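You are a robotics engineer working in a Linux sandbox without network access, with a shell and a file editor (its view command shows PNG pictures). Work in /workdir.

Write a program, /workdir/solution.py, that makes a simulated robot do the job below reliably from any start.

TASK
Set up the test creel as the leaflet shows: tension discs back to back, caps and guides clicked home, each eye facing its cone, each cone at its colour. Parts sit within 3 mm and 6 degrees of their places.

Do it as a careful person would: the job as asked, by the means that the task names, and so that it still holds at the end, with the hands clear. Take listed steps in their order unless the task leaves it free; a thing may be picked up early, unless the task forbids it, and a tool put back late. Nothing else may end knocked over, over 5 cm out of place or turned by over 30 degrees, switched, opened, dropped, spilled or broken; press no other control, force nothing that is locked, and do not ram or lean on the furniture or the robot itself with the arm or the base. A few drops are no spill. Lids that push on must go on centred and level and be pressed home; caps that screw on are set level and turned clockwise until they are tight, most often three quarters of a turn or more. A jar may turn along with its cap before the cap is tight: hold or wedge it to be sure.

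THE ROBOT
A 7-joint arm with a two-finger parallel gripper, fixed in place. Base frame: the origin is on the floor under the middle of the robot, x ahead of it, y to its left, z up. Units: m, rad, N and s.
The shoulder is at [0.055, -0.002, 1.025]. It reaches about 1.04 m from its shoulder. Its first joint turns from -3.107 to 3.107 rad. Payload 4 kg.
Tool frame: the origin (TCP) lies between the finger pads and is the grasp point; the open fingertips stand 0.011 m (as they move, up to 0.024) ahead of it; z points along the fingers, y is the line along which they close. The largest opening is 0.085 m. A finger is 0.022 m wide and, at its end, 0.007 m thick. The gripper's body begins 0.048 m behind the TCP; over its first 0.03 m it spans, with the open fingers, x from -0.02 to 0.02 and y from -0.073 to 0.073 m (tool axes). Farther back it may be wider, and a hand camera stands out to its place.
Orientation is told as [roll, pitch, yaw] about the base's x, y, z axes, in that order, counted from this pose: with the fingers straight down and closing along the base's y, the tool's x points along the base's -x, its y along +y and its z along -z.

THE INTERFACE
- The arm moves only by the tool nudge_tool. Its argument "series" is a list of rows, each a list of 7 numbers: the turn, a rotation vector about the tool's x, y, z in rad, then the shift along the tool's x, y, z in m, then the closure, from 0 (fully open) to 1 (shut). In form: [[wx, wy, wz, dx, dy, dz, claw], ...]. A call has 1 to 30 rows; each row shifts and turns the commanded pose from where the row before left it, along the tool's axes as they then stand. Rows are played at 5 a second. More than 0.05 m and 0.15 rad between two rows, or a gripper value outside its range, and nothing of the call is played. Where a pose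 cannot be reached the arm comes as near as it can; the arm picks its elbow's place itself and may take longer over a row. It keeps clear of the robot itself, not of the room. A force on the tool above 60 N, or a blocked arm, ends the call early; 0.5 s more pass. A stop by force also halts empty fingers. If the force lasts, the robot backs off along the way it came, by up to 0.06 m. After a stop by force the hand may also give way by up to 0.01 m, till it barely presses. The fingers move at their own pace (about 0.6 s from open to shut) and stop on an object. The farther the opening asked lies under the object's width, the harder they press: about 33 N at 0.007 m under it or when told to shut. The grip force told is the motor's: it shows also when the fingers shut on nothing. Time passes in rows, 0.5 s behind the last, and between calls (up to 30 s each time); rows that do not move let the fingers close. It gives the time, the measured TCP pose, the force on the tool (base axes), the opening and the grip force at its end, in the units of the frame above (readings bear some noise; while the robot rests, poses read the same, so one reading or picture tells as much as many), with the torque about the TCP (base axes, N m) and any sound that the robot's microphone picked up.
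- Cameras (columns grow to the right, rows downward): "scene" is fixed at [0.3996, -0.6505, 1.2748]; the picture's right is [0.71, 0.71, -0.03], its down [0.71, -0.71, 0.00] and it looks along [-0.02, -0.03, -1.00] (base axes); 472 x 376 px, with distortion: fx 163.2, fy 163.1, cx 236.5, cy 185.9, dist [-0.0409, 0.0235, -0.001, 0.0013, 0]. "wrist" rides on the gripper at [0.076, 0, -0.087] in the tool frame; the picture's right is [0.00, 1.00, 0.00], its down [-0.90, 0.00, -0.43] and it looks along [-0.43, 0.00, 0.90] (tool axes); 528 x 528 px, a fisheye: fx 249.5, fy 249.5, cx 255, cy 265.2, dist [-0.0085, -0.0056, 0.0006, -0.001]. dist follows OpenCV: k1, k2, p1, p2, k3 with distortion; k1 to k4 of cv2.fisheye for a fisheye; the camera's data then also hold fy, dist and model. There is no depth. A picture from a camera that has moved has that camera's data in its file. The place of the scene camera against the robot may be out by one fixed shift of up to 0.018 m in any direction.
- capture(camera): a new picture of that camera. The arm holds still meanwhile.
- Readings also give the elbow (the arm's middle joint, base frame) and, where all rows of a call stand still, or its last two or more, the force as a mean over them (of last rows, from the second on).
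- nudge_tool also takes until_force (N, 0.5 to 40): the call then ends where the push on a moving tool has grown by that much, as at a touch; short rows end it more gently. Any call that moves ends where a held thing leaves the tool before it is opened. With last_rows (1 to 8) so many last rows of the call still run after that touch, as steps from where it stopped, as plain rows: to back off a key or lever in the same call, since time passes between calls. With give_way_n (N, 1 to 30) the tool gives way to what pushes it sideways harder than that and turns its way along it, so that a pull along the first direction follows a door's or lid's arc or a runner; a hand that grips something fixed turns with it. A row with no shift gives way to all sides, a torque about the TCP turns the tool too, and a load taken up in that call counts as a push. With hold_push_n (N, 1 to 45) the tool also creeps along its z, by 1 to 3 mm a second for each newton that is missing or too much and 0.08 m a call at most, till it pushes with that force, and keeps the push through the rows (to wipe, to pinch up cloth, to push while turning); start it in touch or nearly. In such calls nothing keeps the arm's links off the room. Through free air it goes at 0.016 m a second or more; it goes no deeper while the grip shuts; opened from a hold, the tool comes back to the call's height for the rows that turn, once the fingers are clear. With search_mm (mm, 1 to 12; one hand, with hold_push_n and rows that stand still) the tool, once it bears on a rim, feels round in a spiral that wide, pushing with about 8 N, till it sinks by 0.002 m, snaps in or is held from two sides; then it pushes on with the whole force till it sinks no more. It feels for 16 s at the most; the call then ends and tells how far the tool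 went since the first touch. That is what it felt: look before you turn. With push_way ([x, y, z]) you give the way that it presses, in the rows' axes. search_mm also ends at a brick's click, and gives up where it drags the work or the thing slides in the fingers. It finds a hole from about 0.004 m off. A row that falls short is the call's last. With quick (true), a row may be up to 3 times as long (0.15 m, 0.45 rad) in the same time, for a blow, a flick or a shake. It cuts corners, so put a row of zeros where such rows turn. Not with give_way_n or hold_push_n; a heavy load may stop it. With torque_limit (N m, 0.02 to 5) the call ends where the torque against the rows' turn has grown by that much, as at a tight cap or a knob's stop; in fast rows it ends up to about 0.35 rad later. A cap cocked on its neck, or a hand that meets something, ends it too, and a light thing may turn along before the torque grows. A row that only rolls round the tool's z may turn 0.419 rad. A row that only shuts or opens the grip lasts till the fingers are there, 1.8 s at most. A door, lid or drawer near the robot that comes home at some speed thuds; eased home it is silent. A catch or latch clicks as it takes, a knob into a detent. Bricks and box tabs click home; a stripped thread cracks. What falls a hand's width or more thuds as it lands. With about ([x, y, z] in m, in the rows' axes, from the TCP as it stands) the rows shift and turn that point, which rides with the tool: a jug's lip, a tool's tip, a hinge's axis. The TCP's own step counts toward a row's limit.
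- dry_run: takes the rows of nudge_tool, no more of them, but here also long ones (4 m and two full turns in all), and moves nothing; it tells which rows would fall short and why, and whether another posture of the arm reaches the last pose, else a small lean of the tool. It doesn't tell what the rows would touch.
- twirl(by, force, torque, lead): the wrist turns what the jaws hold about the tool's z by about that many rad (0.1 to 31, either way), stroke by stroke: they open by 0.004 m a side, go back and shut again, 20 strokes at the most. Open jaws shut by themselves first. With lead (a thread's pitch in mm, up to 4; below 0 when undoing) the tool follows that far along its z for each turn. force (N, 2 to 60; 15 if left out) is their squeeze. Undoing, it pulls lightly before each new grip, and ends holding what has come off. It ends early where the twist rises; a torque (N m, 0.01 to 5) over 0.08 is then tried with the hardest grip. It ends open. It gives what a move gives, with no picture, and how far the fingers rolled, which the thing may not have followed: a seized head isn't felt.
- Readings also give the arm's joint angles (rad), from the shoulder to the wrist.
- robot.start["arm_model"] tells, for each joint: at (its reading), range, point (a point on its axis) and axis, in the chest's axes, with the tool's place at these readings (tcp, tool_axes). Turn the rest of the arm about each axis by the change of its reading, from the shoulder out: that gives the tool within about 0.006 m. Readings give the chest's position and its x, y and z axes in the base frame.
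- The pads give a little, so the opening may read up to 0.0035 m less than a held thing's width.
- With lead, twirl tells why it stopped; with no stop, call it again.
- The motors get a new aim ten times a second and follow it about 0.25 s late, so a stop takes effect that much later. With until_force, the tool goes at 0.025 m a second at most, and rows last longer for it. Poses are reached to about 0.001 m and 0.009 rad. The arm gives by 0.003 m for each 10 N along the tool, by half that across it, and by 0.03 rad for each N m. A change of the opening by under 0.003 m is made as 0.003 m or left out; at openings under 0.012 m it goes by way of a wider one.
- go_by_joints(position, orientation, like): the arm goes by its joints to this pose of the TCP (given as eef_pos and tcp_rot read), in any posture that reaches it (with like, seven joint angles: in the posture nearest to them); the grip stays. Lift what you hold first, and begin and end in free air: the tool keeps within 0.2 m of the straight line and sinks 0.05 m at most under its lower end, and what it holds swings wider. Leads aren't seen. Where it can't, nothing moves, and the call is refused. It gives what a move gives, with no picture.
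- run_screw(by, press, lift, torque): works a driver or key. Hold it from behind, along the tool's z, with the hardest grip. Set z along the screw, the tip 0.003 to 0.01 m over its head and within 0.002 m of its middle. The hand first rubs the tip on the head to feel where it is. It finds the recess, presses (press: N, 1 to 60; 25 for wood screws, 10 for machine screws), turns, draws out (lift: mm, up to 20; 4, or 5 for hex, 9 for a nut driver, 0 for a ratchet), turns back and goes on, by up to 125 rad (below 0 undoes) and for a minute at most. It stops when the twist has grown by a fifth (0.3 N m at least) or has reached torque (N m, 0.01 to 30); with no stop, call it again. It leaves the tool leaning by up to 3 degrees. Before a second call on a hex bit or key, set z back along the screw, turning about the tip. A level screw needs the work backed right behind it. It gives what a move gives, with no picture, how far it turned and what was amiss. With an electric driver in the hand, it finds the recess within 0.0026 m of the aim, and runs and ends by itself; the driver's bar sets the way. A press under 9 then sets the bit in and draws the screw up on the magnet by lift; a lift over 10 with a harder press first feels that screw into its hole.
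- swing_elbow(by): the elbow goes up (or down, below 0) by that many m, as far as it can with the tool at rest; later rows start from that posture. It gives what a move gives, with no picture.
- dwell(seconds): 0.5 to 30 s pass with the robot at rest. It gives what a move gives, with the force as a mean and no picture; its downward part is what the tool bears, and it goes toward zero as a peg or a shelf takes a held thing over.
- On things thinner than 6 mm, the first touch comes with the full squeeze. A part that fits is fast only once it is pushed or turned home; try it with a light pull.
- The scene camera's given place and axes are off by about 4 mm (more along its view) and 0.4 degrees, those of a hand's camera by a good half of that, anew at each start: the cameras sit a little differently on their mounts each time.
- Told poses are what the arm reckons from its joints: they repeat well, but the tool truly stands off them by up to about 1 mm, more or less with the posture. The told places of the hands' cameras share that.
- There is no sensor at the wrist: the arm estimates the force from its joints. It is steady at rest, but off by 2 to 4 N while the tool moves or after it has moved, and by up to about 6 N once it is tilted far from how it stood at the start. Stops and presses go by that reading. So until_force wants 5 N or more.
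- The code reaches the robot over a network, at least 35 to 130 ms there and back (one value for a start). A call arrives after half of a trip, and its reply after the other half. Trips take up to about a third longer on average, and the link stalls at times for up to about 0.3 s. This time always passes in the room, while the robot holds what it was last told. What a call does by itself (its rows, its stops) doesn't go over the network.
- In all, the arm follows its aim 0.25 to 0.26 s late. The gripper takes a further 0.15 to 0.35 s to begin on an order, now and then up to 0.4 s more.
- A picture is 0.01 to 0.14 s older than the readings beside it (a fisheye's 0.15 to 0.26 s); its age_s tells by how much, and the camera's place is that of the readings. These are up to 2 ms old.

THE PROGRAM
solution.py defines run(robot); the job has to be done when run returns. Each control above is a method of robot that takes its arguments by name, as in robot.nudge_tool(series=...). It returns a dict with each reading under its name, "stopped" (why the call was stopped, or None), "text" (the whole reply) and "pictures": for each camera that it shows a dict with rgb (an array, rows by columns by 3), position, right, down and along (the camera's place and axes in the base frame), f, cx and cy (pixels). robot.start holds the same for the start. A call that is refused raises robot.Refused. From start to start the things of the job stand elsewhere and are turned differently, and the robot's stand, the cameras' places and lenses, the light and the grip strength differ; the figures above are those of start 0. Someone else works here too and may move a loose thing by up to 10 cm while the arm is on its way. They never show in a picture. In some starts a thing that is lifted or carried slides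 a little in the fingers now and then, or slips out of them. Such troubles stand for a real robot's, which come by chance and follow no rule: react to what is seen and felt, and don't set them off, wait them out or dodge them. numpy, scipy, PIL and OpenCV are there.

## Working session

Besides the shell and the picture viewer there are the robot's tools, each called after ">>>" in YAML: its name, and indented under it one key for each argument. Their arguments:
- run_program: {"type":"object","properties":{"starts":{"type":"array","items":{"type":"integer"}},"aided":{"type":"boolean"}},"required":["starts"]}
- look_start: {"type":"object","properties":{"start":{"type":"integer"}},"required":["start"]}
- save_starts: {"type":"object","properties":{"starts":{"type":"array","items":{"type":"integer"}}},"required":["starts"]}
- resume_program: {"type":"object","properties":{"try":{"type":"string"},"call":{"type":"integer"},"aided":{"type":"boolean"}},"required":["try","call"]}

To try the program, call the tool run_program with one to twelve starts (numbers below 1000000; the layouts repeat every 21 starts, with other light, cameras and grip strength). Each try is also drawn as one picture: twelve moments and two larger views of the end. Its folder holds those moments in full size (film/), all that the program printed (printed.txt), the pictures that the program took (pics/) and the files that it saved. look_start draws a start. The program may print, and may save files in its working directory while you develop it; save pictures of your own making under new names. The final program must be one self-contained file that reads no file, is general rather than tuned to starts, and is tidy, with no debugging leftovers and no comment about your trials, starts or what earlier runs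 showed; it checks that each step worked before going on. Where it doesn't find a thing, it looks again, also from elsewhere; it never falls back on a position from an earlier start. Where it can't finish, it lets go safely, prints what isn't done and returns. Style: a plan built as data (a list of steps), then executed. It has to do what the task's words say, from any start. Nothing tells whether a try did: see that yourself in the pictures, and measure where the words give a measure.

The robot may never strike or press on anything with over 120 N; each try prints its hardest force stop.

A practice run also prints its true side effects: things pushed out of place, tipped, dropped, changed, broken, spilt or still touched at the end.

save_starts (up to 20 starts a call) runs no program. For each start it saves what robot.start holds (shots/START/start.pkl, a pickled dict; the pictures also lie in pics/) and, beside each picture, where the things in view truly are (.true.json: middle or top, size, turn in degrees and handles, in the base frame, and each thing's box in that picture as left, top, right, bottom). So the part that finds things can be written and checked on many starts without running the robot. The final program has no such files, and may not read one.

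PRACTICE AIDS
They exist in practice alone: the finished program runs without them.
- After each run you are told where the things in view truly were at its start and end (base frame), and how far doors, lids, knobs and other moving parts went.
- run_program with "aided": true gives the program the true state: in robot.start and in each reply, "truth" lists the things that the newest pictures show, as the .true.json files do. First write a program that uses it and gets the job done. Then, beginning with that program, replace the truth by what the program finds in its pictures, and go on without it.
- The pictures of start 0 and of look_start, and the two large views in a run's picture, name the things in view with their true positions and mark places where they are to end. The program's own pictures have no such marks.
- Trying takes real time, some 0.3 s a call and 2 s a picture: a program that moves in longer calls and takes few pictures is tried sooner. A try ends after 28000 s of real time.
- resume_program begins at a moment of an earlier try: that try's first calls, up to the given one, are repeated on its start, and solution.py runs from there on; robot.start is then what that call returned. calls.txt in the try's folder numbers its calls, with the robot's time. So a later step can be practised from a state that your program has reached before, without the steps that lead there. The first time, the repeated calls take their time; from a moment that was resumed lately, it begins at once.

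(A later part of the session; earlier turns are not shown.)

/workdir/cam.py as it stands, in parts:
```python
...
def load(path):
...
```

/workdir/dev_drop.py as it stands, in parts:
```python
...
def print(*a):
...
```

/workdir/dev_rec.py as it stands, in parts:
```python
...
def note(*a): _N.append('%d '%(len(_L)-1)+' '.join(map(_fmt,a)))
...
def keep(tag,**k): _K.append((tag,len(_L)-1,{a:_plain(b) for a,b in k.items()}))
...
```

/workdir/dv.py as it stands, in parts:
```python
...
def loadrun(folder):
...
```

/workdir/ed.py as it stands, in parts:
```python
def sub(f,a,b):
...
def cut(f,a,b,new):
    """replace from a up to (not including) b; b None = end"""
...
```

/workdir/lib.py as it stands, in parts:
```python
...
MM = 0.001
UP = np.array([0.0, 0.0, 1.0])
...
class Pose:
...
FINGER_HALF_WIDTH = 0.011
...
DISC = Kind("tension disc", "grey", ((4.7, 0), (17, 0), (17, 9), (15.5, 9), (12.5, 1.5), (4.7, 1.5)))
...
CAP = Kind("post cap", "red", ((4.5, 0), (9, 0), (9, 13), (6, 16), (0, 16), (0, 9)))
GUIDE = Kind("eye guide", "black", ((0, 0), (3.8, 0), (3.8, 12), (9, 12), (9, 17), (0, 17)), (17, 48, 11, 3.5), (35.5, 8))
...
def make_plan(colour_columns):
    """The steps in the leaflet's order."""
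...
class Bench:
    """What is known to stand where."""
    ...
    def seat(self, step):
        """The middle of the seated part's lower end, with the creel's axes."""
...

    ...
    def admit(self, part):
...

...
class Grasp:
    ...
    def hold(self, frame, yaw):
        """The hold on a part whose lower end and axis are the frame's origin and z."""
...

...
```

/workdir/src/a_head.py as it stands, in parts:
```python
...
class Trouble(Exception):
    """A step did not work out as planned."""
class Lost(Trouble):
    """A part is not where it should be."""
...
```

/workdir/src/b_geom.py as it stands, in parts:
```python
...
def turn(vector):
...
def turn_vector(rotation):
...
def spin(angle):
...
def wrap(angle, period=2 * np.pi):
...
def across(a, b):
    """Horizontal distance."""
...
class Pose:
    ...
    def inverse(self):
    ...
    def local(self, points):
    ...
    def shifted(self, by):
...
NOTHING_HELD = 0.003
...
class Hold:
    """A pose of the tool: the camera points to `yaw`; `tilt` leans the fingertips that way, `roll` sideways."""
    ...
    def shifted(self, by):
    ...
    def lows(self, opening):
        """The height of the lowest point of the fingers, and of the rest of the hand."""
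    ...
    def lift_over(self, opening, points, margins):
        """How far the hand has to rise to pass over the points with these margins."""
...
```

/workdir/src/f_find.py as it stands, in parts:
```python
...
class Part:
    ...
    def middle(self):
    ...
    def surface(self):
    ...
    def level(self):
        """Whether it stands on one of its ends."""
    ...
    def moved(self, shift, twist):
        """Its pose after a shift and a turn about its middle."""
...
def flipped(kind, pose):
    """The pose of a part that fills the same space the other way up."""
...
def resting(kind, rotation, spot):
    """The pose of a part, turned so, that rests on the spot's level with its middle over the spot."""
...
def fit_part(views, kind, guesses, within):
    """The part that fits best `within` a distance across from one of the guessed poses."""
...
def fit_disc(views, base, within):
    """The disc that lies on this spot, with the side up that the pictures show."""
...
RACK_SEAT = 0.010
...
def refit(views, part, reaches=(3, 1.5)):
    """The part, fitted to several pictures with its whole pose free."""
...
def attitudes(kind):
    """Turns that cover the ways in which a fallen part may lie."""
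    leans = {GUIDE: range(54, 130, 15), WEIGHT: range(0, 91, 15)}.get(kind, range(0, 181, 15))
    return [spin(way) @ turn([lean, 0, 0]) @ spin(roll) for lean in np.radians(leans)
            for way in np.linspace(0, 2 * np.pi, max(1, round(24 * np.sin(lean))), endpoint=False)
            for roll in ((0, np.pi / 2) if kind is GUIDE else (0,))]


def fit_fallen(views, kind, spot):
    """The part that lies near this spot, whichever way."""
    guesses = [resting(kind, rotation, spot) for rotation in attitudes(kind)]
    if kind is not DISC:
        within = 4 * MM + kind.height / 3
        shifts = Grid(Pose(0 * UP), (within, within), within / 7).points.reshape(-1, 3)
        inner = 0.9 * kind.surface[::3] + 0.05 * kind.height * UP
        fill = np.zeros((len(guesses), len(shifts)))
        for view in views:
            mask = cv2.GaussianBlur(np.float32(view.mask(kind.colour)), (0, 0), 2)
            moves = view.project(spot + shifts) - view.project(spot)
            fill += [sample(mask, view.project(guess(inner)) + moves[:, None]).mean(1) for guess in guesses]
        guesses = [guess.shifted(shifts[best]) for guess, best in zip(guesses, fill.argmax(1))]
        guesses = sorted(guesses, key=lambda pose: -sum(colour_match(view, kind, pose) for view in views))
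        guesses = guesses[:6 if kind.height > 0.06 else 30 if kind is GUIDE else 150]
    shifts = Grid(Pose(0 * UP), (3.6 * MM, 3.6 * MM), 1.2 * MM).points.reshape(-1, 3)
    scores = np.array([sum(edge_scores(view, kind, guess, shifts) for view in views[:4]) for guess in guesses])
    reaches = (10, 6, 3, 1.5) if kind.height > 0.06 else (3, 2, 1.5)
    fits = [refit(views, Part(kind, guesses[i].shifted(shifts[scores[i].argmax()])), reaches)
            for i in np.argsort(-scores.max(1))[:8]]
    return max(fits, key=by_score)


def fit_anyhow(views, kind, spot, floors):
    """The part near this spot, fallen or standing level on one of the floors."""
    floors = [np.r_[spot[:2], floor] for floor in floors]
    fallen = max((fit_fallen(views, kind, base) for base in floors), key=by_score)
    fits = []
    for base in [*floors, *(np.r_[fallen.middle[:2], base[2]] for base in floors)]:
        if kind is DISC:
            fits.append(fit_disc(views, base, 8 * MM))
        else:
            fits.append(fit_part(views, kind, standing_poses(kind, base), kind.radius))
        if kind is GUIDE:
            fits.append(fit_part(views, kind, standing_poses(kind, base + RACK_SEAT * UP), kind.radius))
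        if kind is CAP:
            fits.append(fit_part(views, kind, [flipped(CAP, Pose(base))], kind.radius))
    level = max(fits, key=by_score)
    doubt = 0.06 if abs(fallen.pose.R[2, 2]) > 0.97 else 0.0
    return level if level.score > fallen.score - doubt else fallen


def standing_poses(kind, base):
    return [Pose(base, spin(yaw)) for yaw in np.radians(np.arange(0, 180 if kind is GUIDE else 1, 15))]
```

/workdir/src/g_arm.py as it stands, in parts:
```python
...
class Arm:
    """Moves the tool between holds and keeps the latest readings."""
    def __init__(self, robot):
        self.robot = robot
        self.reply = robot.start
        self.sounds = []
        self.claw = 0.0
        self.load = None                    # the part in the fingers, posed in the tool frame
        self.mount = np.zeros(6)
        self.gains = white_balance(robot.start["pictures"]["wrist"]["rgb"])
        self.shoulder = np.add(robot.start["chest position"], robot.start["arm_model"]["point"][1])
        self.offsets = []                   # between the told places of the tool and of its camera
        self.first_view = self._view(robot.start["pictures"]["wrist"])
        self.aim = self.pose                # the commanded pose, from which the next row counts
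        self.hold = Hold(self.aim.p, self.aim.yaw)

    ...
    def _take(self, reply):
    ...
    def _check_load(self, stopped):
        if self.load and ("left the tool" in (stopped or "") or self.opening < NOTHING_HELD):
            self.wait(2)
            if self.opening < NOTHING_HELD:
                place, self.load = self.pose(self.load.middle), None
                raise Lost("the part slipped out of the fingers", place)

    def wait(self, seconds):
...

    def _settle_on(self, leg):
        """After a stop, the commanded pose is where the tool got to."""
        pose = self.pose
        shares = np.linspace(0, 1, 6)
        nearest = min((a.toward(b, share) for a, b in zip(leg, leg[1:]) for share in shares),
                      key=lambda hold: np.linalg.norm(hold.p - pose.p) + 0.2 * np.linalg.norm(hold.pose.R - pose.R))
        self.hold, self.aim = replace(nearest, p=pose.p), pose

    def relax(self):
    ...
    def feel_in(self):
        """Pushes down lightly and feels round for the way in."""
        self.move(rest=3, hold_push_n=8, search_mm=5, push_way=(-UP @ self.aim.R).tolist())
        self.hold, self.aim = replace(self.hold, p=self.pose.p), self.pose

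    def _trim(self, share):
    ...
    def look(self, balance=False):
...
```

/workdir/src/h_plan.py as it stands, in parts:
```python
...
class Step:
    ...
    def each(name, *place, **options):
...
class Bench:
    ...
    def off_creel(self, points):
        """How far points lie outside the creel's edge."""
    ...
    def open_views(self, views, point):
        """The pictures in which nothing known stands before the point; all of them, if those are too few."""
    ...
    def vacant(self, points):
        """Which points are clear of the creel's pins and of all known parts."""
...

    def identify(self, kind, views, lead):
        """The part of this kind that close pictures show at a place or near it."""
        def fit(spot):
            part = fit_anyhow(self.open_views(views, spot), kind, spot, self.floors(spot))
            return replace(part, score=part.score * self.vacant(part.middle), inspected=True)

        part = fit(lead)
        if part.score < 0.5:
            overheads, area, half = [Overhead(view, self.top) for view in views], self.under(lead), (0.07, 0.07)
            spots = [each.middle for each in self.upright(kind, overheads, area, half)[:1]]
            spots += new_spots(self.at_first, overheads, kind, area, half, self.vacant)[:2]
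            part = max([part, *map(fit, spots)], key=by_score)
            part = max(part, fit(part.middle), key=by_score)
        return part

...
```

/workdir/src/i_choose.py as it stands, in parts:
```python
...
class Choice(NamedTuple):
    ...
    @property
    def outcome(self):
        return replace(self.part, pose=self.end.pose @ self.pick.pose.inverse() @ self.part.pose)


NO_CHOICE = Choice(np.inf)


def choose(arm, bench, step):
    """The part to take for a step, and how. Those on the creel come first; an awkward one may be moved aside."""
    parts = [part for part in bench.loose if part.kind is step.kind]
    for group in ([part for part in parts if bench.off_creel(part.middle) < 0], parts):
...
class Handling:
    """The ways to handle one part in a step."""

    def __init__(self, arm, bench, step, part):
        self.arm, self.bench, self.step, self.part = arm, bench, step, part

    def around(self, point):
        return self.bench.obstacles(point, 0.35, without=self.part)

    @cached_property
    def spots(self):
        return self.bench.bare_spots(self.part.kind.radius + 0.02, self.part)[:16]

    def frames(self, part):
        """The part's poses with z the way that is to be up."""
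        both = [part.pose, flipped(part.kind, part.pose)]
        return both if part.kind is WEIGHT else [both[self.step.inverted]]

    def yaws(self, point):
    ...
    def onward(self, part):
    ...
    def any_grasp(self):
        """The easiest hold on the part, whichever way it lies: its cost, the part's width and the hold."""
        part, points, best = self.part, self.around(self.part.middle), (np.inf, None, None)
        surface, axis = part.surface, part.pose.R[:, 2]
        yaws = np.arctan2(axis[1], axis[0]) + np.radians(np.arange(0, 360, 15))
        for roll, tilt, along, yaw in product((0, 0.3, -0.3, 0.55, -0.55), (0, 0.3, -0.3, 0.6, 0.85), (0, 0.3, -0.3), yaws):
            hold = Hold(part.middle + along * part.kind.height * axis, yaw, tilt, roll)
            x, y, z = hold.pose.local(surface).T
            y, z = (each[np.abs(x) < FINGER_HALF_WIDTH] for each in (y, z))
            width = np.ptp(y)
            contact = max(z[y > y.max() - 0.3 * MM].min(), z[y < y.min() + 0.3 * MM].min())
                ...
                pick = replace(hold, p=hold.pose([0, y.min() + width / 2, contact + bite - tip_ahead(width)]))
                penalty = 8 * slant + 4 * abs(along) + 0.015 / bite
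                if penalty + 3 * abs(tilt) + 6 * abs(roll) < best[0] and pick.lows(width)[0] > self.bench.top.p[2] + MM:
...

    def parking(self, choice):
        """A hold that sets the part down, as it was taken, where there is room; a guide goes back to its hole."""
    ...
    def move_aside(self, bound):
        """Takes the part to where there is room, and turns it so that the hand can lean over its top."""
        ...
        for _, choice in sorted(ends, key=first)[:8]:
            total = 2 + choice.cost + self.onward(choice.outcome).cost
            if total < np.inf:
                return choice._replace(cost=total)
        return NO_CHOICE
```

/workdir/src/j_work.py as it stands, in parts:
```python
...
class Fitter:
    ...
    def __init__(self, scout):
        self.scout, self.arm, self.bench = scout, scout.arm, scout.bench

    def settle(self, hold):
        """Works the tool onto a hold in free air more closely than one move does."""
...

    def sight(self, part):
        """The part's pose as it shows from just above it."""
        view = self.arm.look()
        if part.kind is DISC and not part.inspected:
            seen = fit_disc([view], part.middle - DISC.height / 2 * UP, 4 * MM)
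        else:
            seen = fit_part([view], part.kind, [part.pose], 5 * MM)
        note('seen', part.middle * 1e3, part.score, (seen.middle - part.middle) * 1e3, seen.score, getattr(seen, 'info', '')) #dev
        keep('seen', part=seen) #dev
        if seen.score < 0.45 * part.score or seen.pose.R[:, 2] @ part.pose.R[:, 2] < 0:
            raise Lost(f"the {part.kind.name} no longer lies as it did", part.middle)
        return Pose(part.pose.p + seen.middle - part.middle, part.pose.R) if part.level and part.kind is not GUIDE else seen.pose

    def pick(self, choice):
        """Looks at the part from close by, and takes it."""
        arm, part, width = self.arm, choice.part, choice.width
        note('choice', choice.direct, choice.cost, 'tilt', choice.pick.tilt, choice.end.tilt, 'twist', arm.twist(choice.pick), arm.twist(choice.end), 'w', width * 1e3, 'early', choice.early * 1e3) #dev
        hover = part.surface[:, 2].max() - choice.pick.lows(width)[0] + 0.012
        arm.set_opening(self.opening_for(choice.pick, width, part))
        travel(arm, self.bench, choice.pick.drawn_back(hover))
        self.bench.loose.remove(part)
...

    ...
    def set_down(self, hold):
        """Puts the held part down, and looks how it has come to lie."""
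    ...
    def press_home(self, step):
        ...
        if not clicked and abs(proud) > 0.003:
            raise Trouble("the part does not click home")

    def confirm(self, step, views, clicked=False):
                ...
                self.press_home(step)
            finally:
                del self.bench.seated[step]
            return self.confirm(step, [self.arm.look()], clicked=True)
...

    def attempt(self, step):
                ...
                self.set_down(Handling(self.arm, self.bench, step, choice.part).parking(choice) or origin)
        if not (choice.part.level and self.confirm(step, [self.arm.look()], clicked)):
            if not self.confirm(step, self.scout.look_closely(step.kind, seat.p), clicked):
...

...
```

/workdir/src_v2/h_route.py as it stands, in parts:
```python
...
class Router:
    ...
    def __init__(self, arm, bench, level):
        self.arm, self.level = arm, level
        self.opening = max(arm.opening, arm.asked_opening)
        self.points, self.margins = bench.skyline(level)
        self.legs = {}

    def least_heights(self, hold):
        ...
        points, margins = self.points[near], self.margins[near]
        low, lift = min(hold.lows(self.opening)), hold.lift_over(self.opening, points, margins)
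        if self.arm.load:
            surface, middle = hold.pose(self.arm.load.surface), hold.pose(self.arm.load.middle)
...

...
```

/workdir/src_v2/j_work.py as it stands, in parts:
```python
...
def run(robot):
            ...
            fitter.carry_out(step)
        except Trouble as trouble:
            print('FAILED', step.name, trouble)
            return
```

```bash
cd /workdir; python - <<'E'
from ed import *
cut('f_find.py','    fits = [refit(views, Part(kind, guesses[i]','def fit_anyhow','''    ranked = [Part(kind, guesses[i].shifted(shifts[scores[i].argmax()])) for i in np.argsort(-scores.max(1))]
    lying = [part for part in ranked[5:] if abs(part.pose.R[2, 2]) < 0.2]
    fits = sorted((refit(views, part, reaches) for part in ranked[:5] + lying[:6]), key=by_score)
    return max([fits[-1], *(refit(views, part) for part in fits[-4:])], key=by_score)


''')
sub('f_find.py','round(24 * np.sin(lean))','round(36 * np.sin(lean))')
sub('f_find.py','6 if kind.height > 0.06 else 30 if kind is GUIDE else 150','6 if kind.height > 0.06 else 45 if kind is GUIDE else None')
# router
sub('h_route.py','''        self.opening = max(arm.opening, arm.asked_opening)
''','''        change = 0.0 if arm.load else arm.asked_opening - arm.opening          # the fingers may move on the way
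        self.openings = arm.opening + np.linspace(0, change, 1 + int(abs(change) / 0.045 + 0.93))
''')
sub('h_route.py','''        low, lift = min(hold.lows(self.opening)), hold.lift_over(self.opening, points, margins)
''','''        low = min(hold.lows(min(self.openings)))
        lift = max(hold.lift_over(opening, points, margins) for opening in self.openings)
''')
# hold from pose
sub('b_geom.py','''    @cached_property
    def pose(self):''','''    @classmethod
    def of(cls, pose):
        yaw, pitch, roll = Rotation.from_matrix(pose.R).as_euler("ZYX")
        return cls(pose.p, yaw, -pitch, wrap(roll - np.pi))

    @cached_property
    def pose(self):''')
sub('g_arm.py','Hold(self.aim.p, self.aim.yaw)','Hold.of(self.aim)')
sub('g_arm.py','''        self.hold, self.aim = replace(nearest, p=pose.p), pose
''','''        askew = np.linalg.norm(turn_vector(nearest.pose.R.T @ pose.R)) > 0.07
        self.hold, self.aim = Hold.of(pose) if askew else replace(nearest, p=pose.p), pose
''')
sub('g_arm.py','        self.hold, self.aim = replace(self.hold, p=self.pose.p), self.pose\n','        self._settle_on([self.hold] * 2)\n')
cut('g_arm.py','            self.wait(2)','    def _settle_on','''            self._take(self.robot.dwell(seconds=2))
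            place = self.pose(self.load.middle)
            if self.opening < NOTHING_HELD:
                self.load = None
            raise Lost("the part slipped out of the fingers", place)

''')
cut('j_work.py','''        finally:
            if self.arm.load:''','        if not (choice.part.level','''        except Trouble as trouble:
            if self.arm.load and not isinstance(trouble, Lost):
                self.set_down(Handling(self.arm, self.bench, step, choice.part).parking(choice) or origin)
            raise
''')
sub('j_work.py','raise Trouble("the part does not click home")','raise Lost("the part does not click home", seat.p)')
cut('j_work.py','    def sight(','    def pick(','''    def sight(self, part):
        """The part's pose as it shows from just above it."""
        view, kind = self.arm.look(), part.kind
        is_round = part.level and kind is not GUIDE
        if kind is DISC and not part.inspected:
            seen = fit_disc([view], part.middle - DISC.height / 2 * UP, 4 * MM)
        else:
            turns = (0,) if is_round else (0, -0.15, 0.15)
            seen = fit_part([view], kind, [part.moved(0, by * UP) for by in turns], 5 * MM)
        note('seen', part.middle * 1e3, part.score, (seen.middle - part.middle) * 1e3, seen.score, getattr(seen, 'info', '')) #dev
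        keep('seen', part=seen) #dev
        if (seen.score > (0.45 if kind is DISC else 0.6) * part.score and across(seen.middle, part.middle) < 5 * MM
                and seen.pose.R[:, 2] @ part.pose.R[:, 2] > 0):
            return part.pose.shifted(seen.middle - part.middle) if is_round else seen.pose
        if part.inspected and any(across(part.middle, place) < 3 * MM for place in self.unsighted):
            return part.pose                # found there again from all sides, so it is only hidden from here
        self.unsighted.append(part.middle)
        raise Lost(f"the {kind.name} no longer lies as it did", part.middle)

''')
sub('j_work.py','''scout, scout.arm, scout.bench
''','''scout, scout.arm, scout.bench
        self.unsighted = []                 # places where a part did not show from just above
''')
# settled outcome
cut('i_choose.py','    def outcome(self):','NO_CHOICE = ','''    def outcome(self):
        """The part as it comes to lie when it is set down; one that leant on something sinks flat."""
        part = replace(self.part, pose=self.end.pose @ self.pick.pose.inverse() @ self.part.pose)
        x, y, z = part.pose.R[:, 2]
        lean = np.pi * (z < 0) if part.kind is DISC or abs(z) > 0.95 else np.pi / 2 + 0.1
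        base = np.r_[part.middle[:2], part.surface[:, 2].min()]
        return replace(part, pose=resting(part.kind, spin(np.arctan2(x, -y)) @ turn([lean, 0, 0]), base))


''')
sub('i_choose.py','''self.onward(choice.outcome).cost
            if total < np.inf:
                return choice._replace(cost=total)
        return NO_CHOICE''','''self.onward(choice.outcome).cost
            if total < np.inf:
                return choice._replace(cost=total)
        return NO_CHOICE''')
E
./build.sh; cat > t25.py <<'E'
import sys,lib
from dv import *
lib.note=lambda*a:None
f,call,name=sys.argv[1],int(sys.argv[2]),sys.argv[3]
log,V,K,B=loadrun(f); n=K[0][1]; vs=[v for c,v in V.items() if c<=n][-26:]
b=Bench(B,vs)
for t in K[0][2]['loose']: b.admit(part(t))
d=[d for t,i,d in K if 'seated' in d and i<=call][-1]
b.loose=[part(t) for t in d['loose']]; b.seated=dict(enumerate(part(t) for t in d['seated']))
class R: start=pickle.load(open('shots/%d/start.pkl'%(int(f.split('start')[1])%21),'rb'))
arm=Arm(R); s=[s for s in make_plan(dict(pink=.1,teal=0,yellow=-.1)) if s.name==name][0]
for p in b.loose:
    if p.kind is s.kind:
        H=Handling(arm,b,s,p); print(B.local(p.middle)*1e3,p.pose.R[2],p.score,H.onward(p).cost,H.any_grasp()[:2],H.move_aside(np.inf).cost)
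E
python t25.py runs/015_start15 700 "right guide"; python t25.py runs/015_start16 900 "right guide"; export OMP_NUM_THREADS=1; (timeout 500 python t23.py runs/013_start10 runs/015_start13 runs/015_start14 > v/o1.txt 2>&1 &  timeout 500 python t23.py runs/015_start15 runs/015_start16 > v/o2.txt 2>&1; wait); cat v/o1.txt v/o2.txt; python sm.py runs/015_* k=disc k=weight | cut -c1-420
```

```text
[-86.9 108.8   3.7] [-0.1  0.8 -0.6] 0.4432951858260037 inf (np.float64(7.041542089250343), np.float64(0.022502626468026202)) 17.919461822868588
[-321.1   43.    -6.8] [-0.1  1.  -0.1] 0.562416088066826 inf (inf, None) inf
runs/013_start10 4 s 50 60 62 63 58 60 61 61 72 68 62 63 62 
  [1029  cap lead2 at(-27,12,9) true89 got0 e2 s0.57] 61 63
runs/015_start13 6 s 50 
  [217 disc lead10 at(126,90,3) true0 got161 e6 s0.50] 49 81 67 64 83 76 67 65 64
runs/015_start14 5 s 52 64 75 74 79 75 80 74 79 74 80 74 78 62 58 58 50
runs/015_start15 4 s 62 75 62 57 61 53 51 60
runs/015_start16 4 s 62 57 64 57 60 60 60 64 77 53 64 57 61
# runs/015_start13
left lower disc: D 72slip 94(127,41,3 180° .63|?) S7[0.1/0.1] seat.40
left upper disc: D 121slip 143(212,24,-10 0° .51|e2 0°) S1[-0.0/-0.0] seat.26
middle upper disc: D 195slip 217(124,90,-1 161° .50|e5 0°) M40[0.0/0.0] 222MET 244(125,89,4 0° .50|e1 0°) S4[-0.0/-0.0] seat.25
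left weight: D 283slip 305(128,15,7 0° .73|?) S7[-0.2/-0.2] seat.42
middle weight: D 330slip 352(25,-96,8 0° .67|?) S4[-0.0/-0.0] seat.49
# runs/015_start14
left upper disc: D 87slip 109(104,-22,3 0° .53|e1 0°) S9[0.3/0.3] seat.48
middle lower disc: D 134slip 156(30,41,3 180° .65|?) S7[0.2/0.2] seat.36
right upper disc: D 215slip seat.32*
left weight: D 238slip 260(90,43,8 0° .69|?) S5[0.1/0.1] seat.47
middle weight: 275NOTTHERE 297(423,66,-5 0° .70|?) S0[-0.0/-0.0] D 308slip 330(117,98,8 0° .68|?) S2[-0.0/-0.0] seat.52
right weight: D 355slip 377(-93,45,8 0° .65|e1 0°) S4[0.1/0.1] seat.47
# runs/015_start15
middle lower disc: D 103slip 125(228,137,-10 180° .66|?) S0[-0.0/-0.0] 127NOTTHERE 149(151,183,-10 180° .63|e2 180°) S0[-0.0/-0.0] seat.30
right upper disc: feel2 seat.22
right weight: D 247slip 269(176,30,-5 0° .75|e2 0°) S5[0.2/0.2] seat.50
# runs/015_start16
left upper disc: D 89slip seat.36*
middle lower disc: D 112slip seat.34*
right lower disc: D 133slip 155(67,138,-10 180° .62|e1 180°) S0[-0.0/-0.0] seat.30
middle upper disc: 171NOTTHERE 193(227,69,-10 0° .57|e2 0°) S0[-0.0/-0.0] D 205slip 227(35,32,3 180° .64|e2 180°) M34[0.0/0.0] 250(379,60,-10 180° .57|e2 180°) S1[-0.0/-0.0] seat.19
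right upper disc: M25[-0.8/1.2] D 276slip Z 300(377,86,-10 0° .61|e2 0°) S0[-0.0/-0.0] seat.18
left weight: D 329slip seat.00* 362(272,-46,-3 90° .60|e2 90°) S3[0.2/0.2] seat.45
right weight: D 401slip Z 425(-90,50,10 91° .60|e2 90°) M18[0.0/0.0] 447(379,18,-3 90° .63|e2 90°) S7[-0.7/0.8] Z seat.57*
```

```bash
cd /workdir; python - <<'E'
from ed import *
cut('f_find.py','def fit_anyhow','def standing_poses','''def fit_anyhow(views, kind, spot, floors):
    """Ways in which a part near this spot may lie on one of the floors, fallen or level."""
    floors = [np.r_[spot[:2], floor] for floor in floors]
    fits = [fit_fallen(views, kind, base) for base in floors]
    middle = max(fits, key=by_score).middle
    for part in fits:
        part.score -= 0.06 * (abs(part.pose.R[2, 2]) > 0.93)        # a slight lean is unlikely
    for base in [*floors, *(np.r_[middle[:2], base[2]] for base in floors)]:
        if kind is DISC:
            fits.append(fit_disc(views, base, 8 * MM))
        else:
            fits.append(fit_part(views, kind, standing_poses(kind, base), kind.radius))
        if kind is GUIDE:
            fits.append(fit_part(views, kind, standing_poses(kind, base + RACK_SEAT * UP), kind.radius))
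        if kind is CAP:
            fits.append(fit_part(views, kind, [flipped(CAP, Pose(base))], kind.radius))
    return fits


''')
cut('h_plan.py','            part = fit_anyhow(','        part = fit(lead)','''            fits = fit_anyhow(self.open_views(views, spot), kind, spot, self.floors(spot))
            return max((Part(kind, part.pose, part.score * self.credence(part), True) for part in fits), key=by_score)

''')
sub('h_plan.py','''    def identify(''','''    def credence(self, part):
        """Nothing for a part in the place of another, and less than full for one that is sunk into what bears it."""
        floors = np.where(self.off_creel(part.surface) < -4 * MM, self.board.p[2], self.top.p[2])
        return self.vacant(part.middle) * (0.75 if (floors - part.surface[:, 2]).max() > 5 * MM else 1.0)

    def identify(''')
cut('i_choose.py','        for roll, tilt, along, yaw','            width = np.ptp(y)','''        offsets = np.outer((0.006, 0.3 * part.kind.height), (1, -1)).ravel()
        for roll, tilt, along, yaw in product((0, 0.3, -0.3, 0.55, -0.55), (0, 0.3, -0.3, 0.6, 0.85), (0, *offsets), yaws):
            hold = Hold(part.middle + along * spin(yaw)[:, 0], yaw, tilt, roll)
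            x, y, z = hold.pose.local(surface).T
            if not x.min() < 0 < x.max():
                continue
            y, z = (each[np.abs(x) < FINGER_HALF_WIDTH] for each in (y, z))
''')
sub('i_choose.py','4 * abs(along)','10 * np.sqrt(abs(along))')
E
./build.sh dev_rec.py; python t25.py runs/015_start16 900 "right guide"; python t23.py runs/015_start13
```

```text
[-321.1   43.    -6.8] [-0.1  1.  -0.1] 0.562416088066826 inf (np.float64(9.511908969122182), np.float64(0.04835480545273843)) 18.83301842707855
runs/015_start13 5 s 50 48 49 81 67 64 83 76 67 65 64
```

>>> run_program:
  starts: [17,18,19,20,22,27]

```text
start 17: the program ran to its end; ended at 762 s after 410 calls; force stops 0; side effects: none; picture: runs/017_start17/film.png
truly, at the start (base frame, m): tension disc middle [0.572, -0.12, 0.744], turned -120.0 degrees; tension disc middle [0.798, -0.158, 0.744], turned 21.0 degrees; tension weight middle [0.644, -0.062, 0.748], turned -136.0 degrees; pink sample cone middle [0.462, -0.845, 0.792], turned 78.0 degrees; tension disc middle [0.68, -0.112, 0.744], turned -107.0 degrees; tension disc middle [0.723, -0.336, 0.744], turned 130.0 degrees; tension weight middle [0.665, -0.301, 0.748], turned -140.0 degrees; teal sample cone middle [0.343, -0.678, 0.792], turned -126.0 degrees; tension disc middle [0.508, -0.281, 0.744], turned -153.0 degrees; tension disc middle [0.582, -0.262, 0.744], turned 47.0 degrees; tension weight middle [0.632, -0.235, 0.748], turned 171.0 degrees; yellow sample cone middle [0.414, -0.599, 0.792], turned 134.0 degrees; post cap middle [0.268, -0.482, 0.748], turned -12.0 degrees; eye guide middle [0.33, -0.562, 0.774], turned -126.0 degrees; post cap middle [0.245, -0.526, 0.748], turned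 139.0 degrees; eye guide middle [0.294, -0.611, 0.774], turned -126.0 degrees
truly, at the end (base frame, m): tension disc middle [0.575, -0.363, 0.767], turned -137.0 degrees; tension disc middle [0.505, -0.434, 0.776], turned -20.0 degrees; tension weight middle [0.574, -0.363, 0.781], turned -173.0 degrees; pink sample cone middle [0.628, -0.415, 0.806], turned 64.0 degrees; tension disc middle [0.504, -0.434, 0.767], turned -122.0 degrees; tension disc middle [0.433, -0.504, 0.776], turned 112.0 degrees; tension weight middle [0.434, -0.504, 0.781], turned -177.0 degrees; teal sample cone middle [0.557, -0.485, 0.806], turned -113.0 degrees; tension disc middle [0.575, -0.363, 0.776], turned -29.0 degrees; tension weight middle [0.504, -0.433, 0.781], turned 147.0 degrees; yellow sample cone middle [0.486, -0.557, 0.806], turned 141.0 degrees; post cap middle [0.504, -0.434, 0.811], turned 11.0 degrees; eye guide middle [0.392, -0.463, 0.78], turned -136.0 degrees; post cap middle [0.433, -0.504, 0.811], turned 160.0 degrees; eye guide middle [0.534, -0.322, 0.78], turned -132.0 degrees; post cap middle [0.575, -0.363, 0.811], turned 97.0 degrees
middle guide: the part slipped out of the fingers
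right guide: the eye guide no longer lies as it did
The creel is set up.
real 840 cpu 102

start 18: the program ran to its end; ended at 680 s after 386 calls; force stops 0; side effects: none; picture: runs/017_start18/film.png
truly, at the start (base frame, m): tension disc middle [0.527, -0.101, 0.744], turned -104.0 degrees; tension disc middle [0.633, -0.059, 0.744], turned -165.0 degrees; tension weight middle [0.574, -0.204, 0.748], turned 66.0 degrees; pink sample cone middle [0.361, -0.557, 0.792], turned -158.0 degrees; tension disc middle [0.697, -0.112, 0.744], turned -117.0 degrees; tension disc middle [0.743, -0.25, 0.744], turned -137.0 degrees; tension weight middle [0.477, -0.236, 0.748], turned -96.0 degrees; teal sample cone middle [0.276, -0.666, 0.792], turned 97.0 degrees; tension disc middle [0.653, -0.153, 0.744], turned -145.0 degrees; tension disc middle [0.679, -0.318, 0.744], turned -136.0 degrees; tension weight middle [0.738, -0.065, 0.748], turned 79.0 degrees; yellow sample cone middle [0.39, -0.638, 0.792], turned 138.0 degrees; post cap middle [0.322, -0.34, 0.748], turned 52.0 degrees; eye guide middle [0.269, -0.54, 0.774], turned -151.0 degrees; post cap middle [0.274, -0.433, 0.748], turned 48.0 degrees; eye guide middle [0.217, -0.569, 0.774], turned -151.0 degrees
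truly, at the end (base frame, m): tension disc middle [0.54, -0.328, 0.767], turned -126.0 degrees; tension disc middle [0.54, -0.328, 0.776], turned 167.0 degrees; tension weight middle [0.468, -0.398, 0.781], turned 43.0 degrees; pink sample cone middle [0.592, -0.38, 0.806], turned -143.0 degrees; tension disc middle [0.398, -0.47, 0.776], turned 158.0 degrees; tension weight middle [0.398, -0.469, 0.781], turned -127.0 degrees; teal sample cone middle [0.522, -0.45, 0.806], turned 115.0 degrees; tension disc middle [0.469, -0.398, 0.767], turned -175.0 degrees; tension disc middle [0.469, -0.398, 0.776], turned -143.0 degrees; tension weight middle [0.54, -0.328, 0.781], turned 48.0 degrees; yellow sample cone middle [0.451, -0.522, 0.806], turned 147.0 degrees; post cap middle [0.539, -0.328, 0.811], turned 74.0 degrees; eye guide middle [0.498, -0.286, 0.78], turned -133.0 degrees; post cap middle [0.469, -0.398, 0.811], turned 48.0 degrees; eye guide middle [0.428, -0.357, 0.78], turned -135.0 degrees; post cap middle [0.398, -0.469, 0.811], turned 125.0 degrees
The creel is set up.
real 731 cpu 63

start 19: the program ran to its end; ended at 693 s after 391 calls; force stops 0; side effects: none; picture: runs/017_start19/film.png
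truly, at the start (base frame, m): tension disc middle [0.67, -0.028, 0.744], turned -155.0 degrees; tension disc middle [0.716, -0.223, 0.744], turned -135.0 degrees; tension weight middle [0.66, 0.035, 0.748], turned 62.0 degrees; pink sample cone middle [0.348, -0.667, 0.792], turned -70.0 degrees; tension disc middle [0.564, -0.067, 0.744], turned -137.0 degrees; tension disc middle [0.688, -0.104, 0.744], turned -101.0 degrees; tension weight middle [0.632, -0.473, 0.748], turned -104.0 degrees; teal sample cone middle [0.237, -0.697, 0.792], turned -11.0 degrees; tension disc middle [0.615, -0.125, 0.744], turned -139.0 degrees; tension disc middle [0.681, -0.285, 0.744], turned 138.0 degrees; tension weight middle [0.7, -0.341, 0.748], turned -129.0 degrees; yellow sample cone middle [0.476, -0.585, 0.792], turned -155.0 degrees; post cap middle [0.282, -0.295, 0.748], turned 104.0 degrees; eye guide middle [0.336, -0.508, 0.774], turned -132.0 degrees; post cap middle [0.32, -0.361, 0.748], turned -96.0 degrees; eye guide middle [0.296, -0.552, 0.774], turned -132.0 degrees
truly, at the end (base frame, m): tension disc middle [0.504, -0.362, 0.776], turned -165.0 degrees; tension weight middle [0.575, -0.292, 0.781], turned 0.0 degrees; pink sample cone middle [0.627, -0.344, 0.806], turned -53.0 degrees; tension disc middle [0.575, -0.293, 0.767], turned -168.0 degrees; tension disc middle [0.575, -0.292, 0.776], turned -152.0 degrees; tension weight middle [0.504, -0.362, 0.781], turned -108.0 degrees; teal sample cone middle [0.557, -0.416, 0.806], turned 5.0 degrees; tension disc middle [0.505, -0.363, 0.767], turned -165.0 degrees; tension disc middle [0.433, -0.434, 0.776], turned 44.0 degrees; tension weight middle [0.434, -0.434, 0.781], turned -154.0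 degrees; yellow sample cone middle [0.487, -0.486, 0.806], turned -150.0 degrees; post cap middle [0.575, -0.292, 0.811], turned 128.0 degrees; eye guide middle [0.534, -0.251, 0.78], turned -135.0 degrees; post cap middle [0.504, -0.363, 0.811], turned -74.0 degrees; eye guide middle [0.392, -0.393, 0.78], turned -136.0 degrees; post cap middle [0.433, -0.434, 0.811], turned 25.0 degrees
The creel is set up.
real 734 cpu 72

start 20: the program ran to its end; ended at 676 s after 386 calls; force stops 0; side effects: none; picture: runs/017_start20/film.png
truly, at the start (base frame, m): tension disc middle [0.584, -0.158, 0.744], turned -134.0 degrees; tension disc middle [0.521, -0.177, 0.744], turned -166.0 degrees; tension weight middle [0.433, -0.308, 0.748], turned -125.0 degrees; pink sample cone middle [0.323, -0.849, 0.792], turned -160.0 degrees; tension disc middle [0.662, -0.217, 0.744], turned -119.0 degrees; tension disc middle [0.679, -0.306, 0.744], turned -121.0 degrees; tension weight middle [0.608, -0.394, 0.748], turned -5.0 degrees; teal sample cone middle [0.134, -0.837, 0.792], turned 164.0 degrees; tension disc middle [0.502, -0.286, 0.744], turned -158.0 degrees; tension disc middle [0.557, -0.354, 0.744], turned 85.0 degrees; tension weight middle [0.407, -0.371, 0.748], turned 111.0 degrees; yellow sample cone middle [0.356, -0.754, 0.792], turned -178.0 degrees; post cap middle [0.25, -0.566, 0.748], turned -49.0 degrees; eye guide middle [0.218, -0.625, 0.774], turned -113.0 degrees; post cap middle [0.185, -0.488, 0.748], turned -155.0 degrees; eye guide middle [0.195, -0.681, 0.774], turned -113.0 degrees
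truly, at the end (base frame, m): tension disc middle [0.504, -0.434, 0.767], turned -162.0 degrees; tension disc middle [0.504, -0.434, 0.776], turned 171.0 degrees; tension weight middle [0.505, -0.434, 0.781], turned -128.0 degrees; pink sample cone middle [0.556, -0.486, 0.806], turned -132.0 degrees; tension disc middle [0.433, -0.504, 0.776], turned -108.0 degrees; tension weight middle [0.363, -0.575, 0.781], turned -41.0 degrees; teal sample cone middle [0.485, -0.556, 0.806], turned -163.0 degrees; tension disc middle [0.363, -0.575, 0.776], turned 56.0 degrees; tension weight middle [0.434, -0.504, 0.781], turned 102.0 degrees; yellow sample cone middle [0.416, -0.627, 0.806], turned -169.0 degrees; post cap middle [0.363, -0.575, 0.811], turned 34.0 degrees; eye guide middle [0.463, -0.392, 0.78], turned -135.0 degrees; post cap middle [0.504, -0.433, 0.811], turned -117.0 degrees; eye guide middle [0.392, -0.463, 0.78], turned -135.0 degrees; post cap middle [0.433, -0.504, 0.811], turned 65.0 degrees; eye guide middle [0.322, -0.534, 0.78], turned -135.0 degrees
right upper disc: the tension disc no longer lies as it did
The creel is set up.
real 737 cpu 72

start 22: the program ran to its end; ended at 709 s after 415 calls; force stops 0; side effects: none; picture: runs/017_start22/film.png
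truly, at the start (base frame, m): tension disc middle [0.585, -0.035, 0.744], turned -127.0 degrees; tension disc middle [0.663, -0.274, 0.744], turned -8.0 degrees; tension weight middle [0.732, -0.231, 0.748], turned -156.0 degrees; pink sample cone middle [0.347, -0.765, 0.792], turned -153.0 degrees; tension disc middle [0.653, -0.143, 0.744], turned -139.0 degrees; tension disc middle [0.58, -0.16, 0.744], turned -161.0 degrees; tension weight middle [0.548, -0.078, 0.748], turned -124.0 degrees; teal sample cone middle [0.106, -0.757, 0.792], turned 137.0 degrees; tension disc middle [0.472, -0.154, 0.744], turned -124.0 degrees; tension disc middle [0.41, -0.265, 0.744], turned -164.0 degrees; tension weight middle [0.297, -0.424, 0.748], turned 25.0 degrees; yellow sample cone middle [0.398, -0.693, 0.792], turned 124.0 degrees; post cap middle [0.098, -0.526, 0.748], turned -84.0 degrees; eye guide middle [0.258, -0.597, 0.774], turned -136.0 degrees; post cap middle [0.176, -0.503, 0.748], turned 126.0 degrees; eye guide middle [0.215, -0.639, 0.774], turned -136.0 degrees
truly, at the end (base frame, m): tension disc middle [0.362, -0.504, 0.776], turned -52.0 degrees; tension weight middle [0.433, -0.433, 0.781], turned 178.0 degrees; pink sample cone middle [0.556, -0.416, 0.806], turned -133.0 degrees; tension disc middle [0.504, -0.363, 0.767], turned -163.0 degrees; tension disc middle [0.433, -0.434, 0.776], turned 177.0 degrees; tension weight middle [0.504, -0.363, 0.781], turned -149.0 degrees; teal sample cone middle [0.486, -0.485, 0.806], turned 164.0 degrees; tension disc middle [0.433, -0.434, 0.767], turned -152.0 degrees; tension disc middle [0.504, -0.363, 0.776], turned -157.0 degrees; tension weight middle [0.362, -0.504, 0.781], turned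 13.0 degrees; yellow sample cone middle [0.414, -0.557, 0.806], turned 140.0 degrees; post cap middle [0.504, -0.363, 0.812], turned -39.0 degrees; eye guide middle [0.392, -0.393, 0.78], turned -134.0 degrees; post cap middle [0.433, -0.434, 0.811], turned 159.0 degrees; eye guide middle [0.463, -0.322, 0.78], turned -135.0 degrees; post cap middle [0.363, -0.504, 0.811], turned -166.0 degrees
middle weight: the tension weight no longer lies as it did
The creel is set up.
real 755 cpu 69

start 27: the program ran to its end; ended at 717 s after 402 calls; force stops 0; side effects: none; picture: runs/017_start27/film.png
truly, at the start (base frame, m): tension disc middle [0.686, 0.031, 0.744], turned -100.0 degrees; tension disc middle [0.752, -0.03, 0.744], turned 57.0 degrees; tension weight middle [0.758, -0.339, 0.748], turned 155.0 degrees; pink sample cone middle [0.457, -0.626, 0.792], turned -121.0 degrees; tension disc middle [0.692, -0.175, 0.744], turned -160.0 degrees; tension disc middle [0.809, -0.137, 0.744], turned -101.0 degrees; tension weight middle [0.541, -0.169, 0.748], turned 31.0 degrees; teal sample cone middle [0.334, -0.604, 0.792], turned -177.0 degrees; tension disc middle [0.69, -0.079, 0.744], turned -158.0 degrees; tension disc middle [0.585, -0.108, 0.744], turned 179.0 degrees; tension weight middle [0.602, -0.012, 0.748], turned 46.0 degrees; yellow sample cone middle [0.418, -0.548, 0.792], turned 137.0 degrees; post cap middle [0.366, -0.29, 0.748], turned -156.0 degrees; eye guide middle [0.368, -0.454, 0.774], turned -135.0 degrees; post cap middle [0.203, -0.48, 0.748], turned -78.0 degrees; eye guide middle [0.325, -0.496, 0.774], turned -135.0 degrees
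truly, at the end (base frame, m): tension disc middle [0.61, -0.256, 0.767], turned -118.0 degrees; tension disc middle [0.539, -0.327, 0.776], turned 24.0 degrees; tension weight middle [0.469, -0.399, 0.781], turned 131.0 degrees; pink sample cone middle [0.661, -0.309, 0.806], turned -60.0 degrees; tension disc middle [0.468, -0.398, 0.776], turned -135.0 degrees; tension weight middle [0.539, -0.328, 0.781], turned 22.0 degrees; teal sample cone middle [0.592, -0.38, 0.806], turned -117.0 degrees; tension disc middle [0.54, -0.327, 0.767], turned 176.0 degrees; tension disc middle [0.61, -0.256, 0.776], turned 176.0 degrees; tension weight middle [0.609, -0.257, 0.781], turned 19.0 degrees; yellow sample cone middle [0.521, -0.45, 0.806], turned -170.0 degrees; post cap middle [0.539, -0.328, 0.811], turned -143.0 degrees; eye guide middle [0.569, -0.216, 0.78], turned -135.0 degrees; post cap middle [0.61, -0.257, 0.811], turned -27.0 degrees; eye guide middle [0.498, -0.286, 0.78], turned -135.0 degrees; post cap middle [0.469, -0.398, 0.811], turned 144.0 degrees
right cap: the part slipped out of the fingers
The creel is set up.
real 781 cpu 68
```

```bash
cd /workdir; cat > ck.py <<'E'
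import glob,pickle,sys,numpy as np
for f in sorted(sum([glob.glob(a+'/log.pkl') for a in sys.argv[1:]],[])):
    log=pickle.load(open(f,'rb')); H=[str(r['heard']) for n,kw,r in log if r.get('heard')]; Y=[];R=[];Z=0;F=0
    for l in open(f[:-7]+'notes.txt'):
        w=l.replace('[',' ').replace(']',' ').split()
        if len(w)<2: continue
        if w[1]=='==': k=w[-1]
        if w[1]=='seated' and k=='guide': Y.append(w[5])
        if w[1]=='review': R.append(float(w[-1]))
        Z+=w[1]=='STRAIGHTEN'; F+=w[1]=='SEARCH'
    print(f[5:-8],'snaps',sum(h.count('snap') for h in H),[h for h in H if h!='snap'],'yaw',Y,'review',min(R,default=None),'Z',Z,'feel',F,'elbow %.2f'%min(r['elbow'][2] for n,k,r in log if 'elbow' in r))
E
python ck.py runs/017_*; awk '/== left cap/,/== middle cap/' runs/017_start22/notes.txt | cut -c1-110;  awk '/== left guide/,/== middle guide/' runs/017_start17/notes.txt | cut -c1-110; python - <<'E'
from dv import *
for s,t in ((17,-126),(18,-151),(19,-132),(20,-113),(22,-136),(27,-135)):
    K=pickle.load(open(f'runs/017_start{s}/keep.pkl','rb'))
    g=lambda x: round(float(wrap(np.degrees(part(x).pose.yaw)-t,180)),1)
    print(s,[g(x) for x in K[0][2]['loose'] if x[0]=='eye guide'],[g(d['part']) for tag,i,d in K if tag=='seen' and d['part'][0]=='eye guide'])
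E
```

```text
017_start17 snaps 6 ['thud'] yaw ['2.24', '1.28', '-0.56'] review 0.52 Z 1 feel 2 elbow 1.08
017_start18 snaps 6 [] yaw ['2.15', '0.50', '0.00', '0.53'] review 0.49 Z 0 feel 0 elbow 1.19
017_start19 snaps 6 [] yaw ['-0.18', '0.18', '1.00', '1.51'] review 0.46 Z 0 feel 0 elbow 1.16
017_start20 snaps 6 [] yaw ['-0.05', '1.16', '-0.43'] review 0.5 Z 0 feel 0 elbow 1.18
017_start22 snaps 6 [] yaw ['0.16', '0.63', '-0.30', '0.82', '-0.37', '0.36'] review 0.51 Z 0 feel 0 elbow 1.17
017_start27 snaps 6 [] yaw ['-1.51', '0.13', '-1.40', '1.22'] review 0.52 Z 0 feel 0 elbow 1.18
224 == left cap
224 choice True 0.00 tilt -0.00 -0.00 twist 0.00 0.00 w 18.00 early 0.00
226 seen [98.0 -527.3 748.1] 0.78 [-0.1 -0.0 -0.0] 0.79 
231 grip 17.60 32.70 [-0.3 0.7 0.0]
238 thread 0.25 0.16 [-0.2 -1.5 2.7]
239 down 0.16 [-0.3 -1.5 2.2]
240 press 25 [0.7 -0.1 -4.2] [0.5 -1.8 1.5] [] True
244 seated [-0.1 0.4 -0.0] -0.00 0.69 1 t 431.60
247 press 25 [0.1 -0.1 -1.1] [0.5 0.0 3.9] [snap] True
251 seated [-0.3 -0.0 -0.0] -0.00 0.68 1 t 441.20
251 == middle cap
244 == left guide
244 choice True 1.73 tilt -0.00 -0.00 twist 0.57 -0.20 w 22.00 early 0.00
246 seen [294.0 -612.0 773.4] 0.58 [-0.6 0.9 -0.0] 0.68 
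249 grip 22.40 35.10 [-0.3 -0.1 0.1]
253 thread 0.52 10.19 [-2.3 1.8 -1.3]
254 SEARCH [-2.1 0.9 0.8]
255 down 0.59 [2.2 0.9 -0.3]
256 press 25 [1.1 0.0 -0.4] [2.2 0.3 -1.8] [snap] True
260 seated [-0.1 0.9 -0.0] 2.24 0.68 1 t 489.00
260 == middle guide
17 [-0.2, -0.5, 0.9] [-3.7, -2.5, 7.6, 14.1, -12.9]
18 [1.0, -0.0, 0.1] [-2.0, 0.0, 0.3]
19 [-0.7, -0.4, -1.6] [1.6, -3.4, 0.2]
20 [-0.8, -0.8, 0.9] [-0.3, -0.3, 0.2]
22 [0.3, 1.0, -0.1] [-0.1, -0.1, -0.2]
27 [-0.5, -0.2, 0.3] [-1.0, 1.1, -0.5]
```

```bash
cd /workdir; python sm.py runs/017_start17; awk '/== middle guide/,/== yellow/' runs/017_start17/notes.txt | cut -c1-110 | grep -v "down\|press"; python t24.py runs/017_start17 265 270 guide
```

```text
# runs/017_start17
left cap: feel2 seat.62
left guide: feel2 seat.68
middle guide: 268slip 290(-310,49,19 0° .69|?) S5[-0.0/-0.0] seat.71
right guide: 308NOTTHERE 330(-188,46,19 0° .66|?) S1[-0.0/-0.0] seat.67
260 == middle guide
260 choice True 0.16 tilt -0.00 -0.00 twist 0.48 -0.02 w 22.00 early 0.00
262 seen [329.3 -563.7 773.1] 0.55 [-0.5 1.1 -0.0] 0.69 
265 grip 22.40 34.50 [0.0 0.0 0.5]
267 HEARD thud
268 TROUBLE the part slipped out of the fingers
290 inspect eye guide [254.7 -630.9 761.9] [258.0 -627.6 773.6] 0 0.69
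290 choice True 5.15 tilt -0.00 -0.00 twist 0.79 -0.02 w 22.00 early 0.00
292 seen [258.0 -627.6 773.6] 0.69 [0.2 0.2 -0.0] 0.70 
295 grip 22.40 34.60 [0.3 0.5 -0.1]
300 thread 0.45 0.92 [-0.8 1.1 2.0]
306 seated [0.1 0.5 -0.0] 1.28 0.71 1 t 560.70
306 == right guide
306 choice True 0.74 tilt 0.08 0.08 twist 0.66 0.15 w 22.00 early 0.00
308 seen [258.6 -660.9 773.0] 0.53 [-4.4 -5.7 -0.0] 0.00 
308 TROUBLE the eye guide no longer lies as it did
330 inspect eye guide [357.8 -511.1 747.9] [346.4 -543.6 773.9] 0 0.66
330 choice True 1.39 tilt -0.00 -0.00 twist 0.21 0.15 w 22.00 early 0.00
332 seen [346.4 -543.6 773.9] 0.66 [-0.1 -0.1 -0.0] 0.70 
335 grip 22.00 34.90 [-0.3 -0.1 0.6]
339 thread 0.39 1.16 [-1.2 -0.3 -1.3]
345 seated [-0.6 0.4 -0.0] -0.56 0.67 1 t 644.70
345 == yellow cone
265 1  [-213.4   45.1   41. ] w22.4 [-0.1  1.3 -1.1]   None None
266 3  [-213.3   45.6   61.3] w22.0 [ 1.7  0.7 -3.6]   None None
267 14  [-94.3  59.2  66.4] w0.0 [-1.4  1.3 -1.7] stopped in row 7: the held thing left th thud None None
268 0  [-94.1  59.1  66.2] w0.0 [-0.5  2.  -1.7]   None None
269 4  [-94.   59.6 145.5] w0.0 [-0.3  0.9 -1.9]   None None
```

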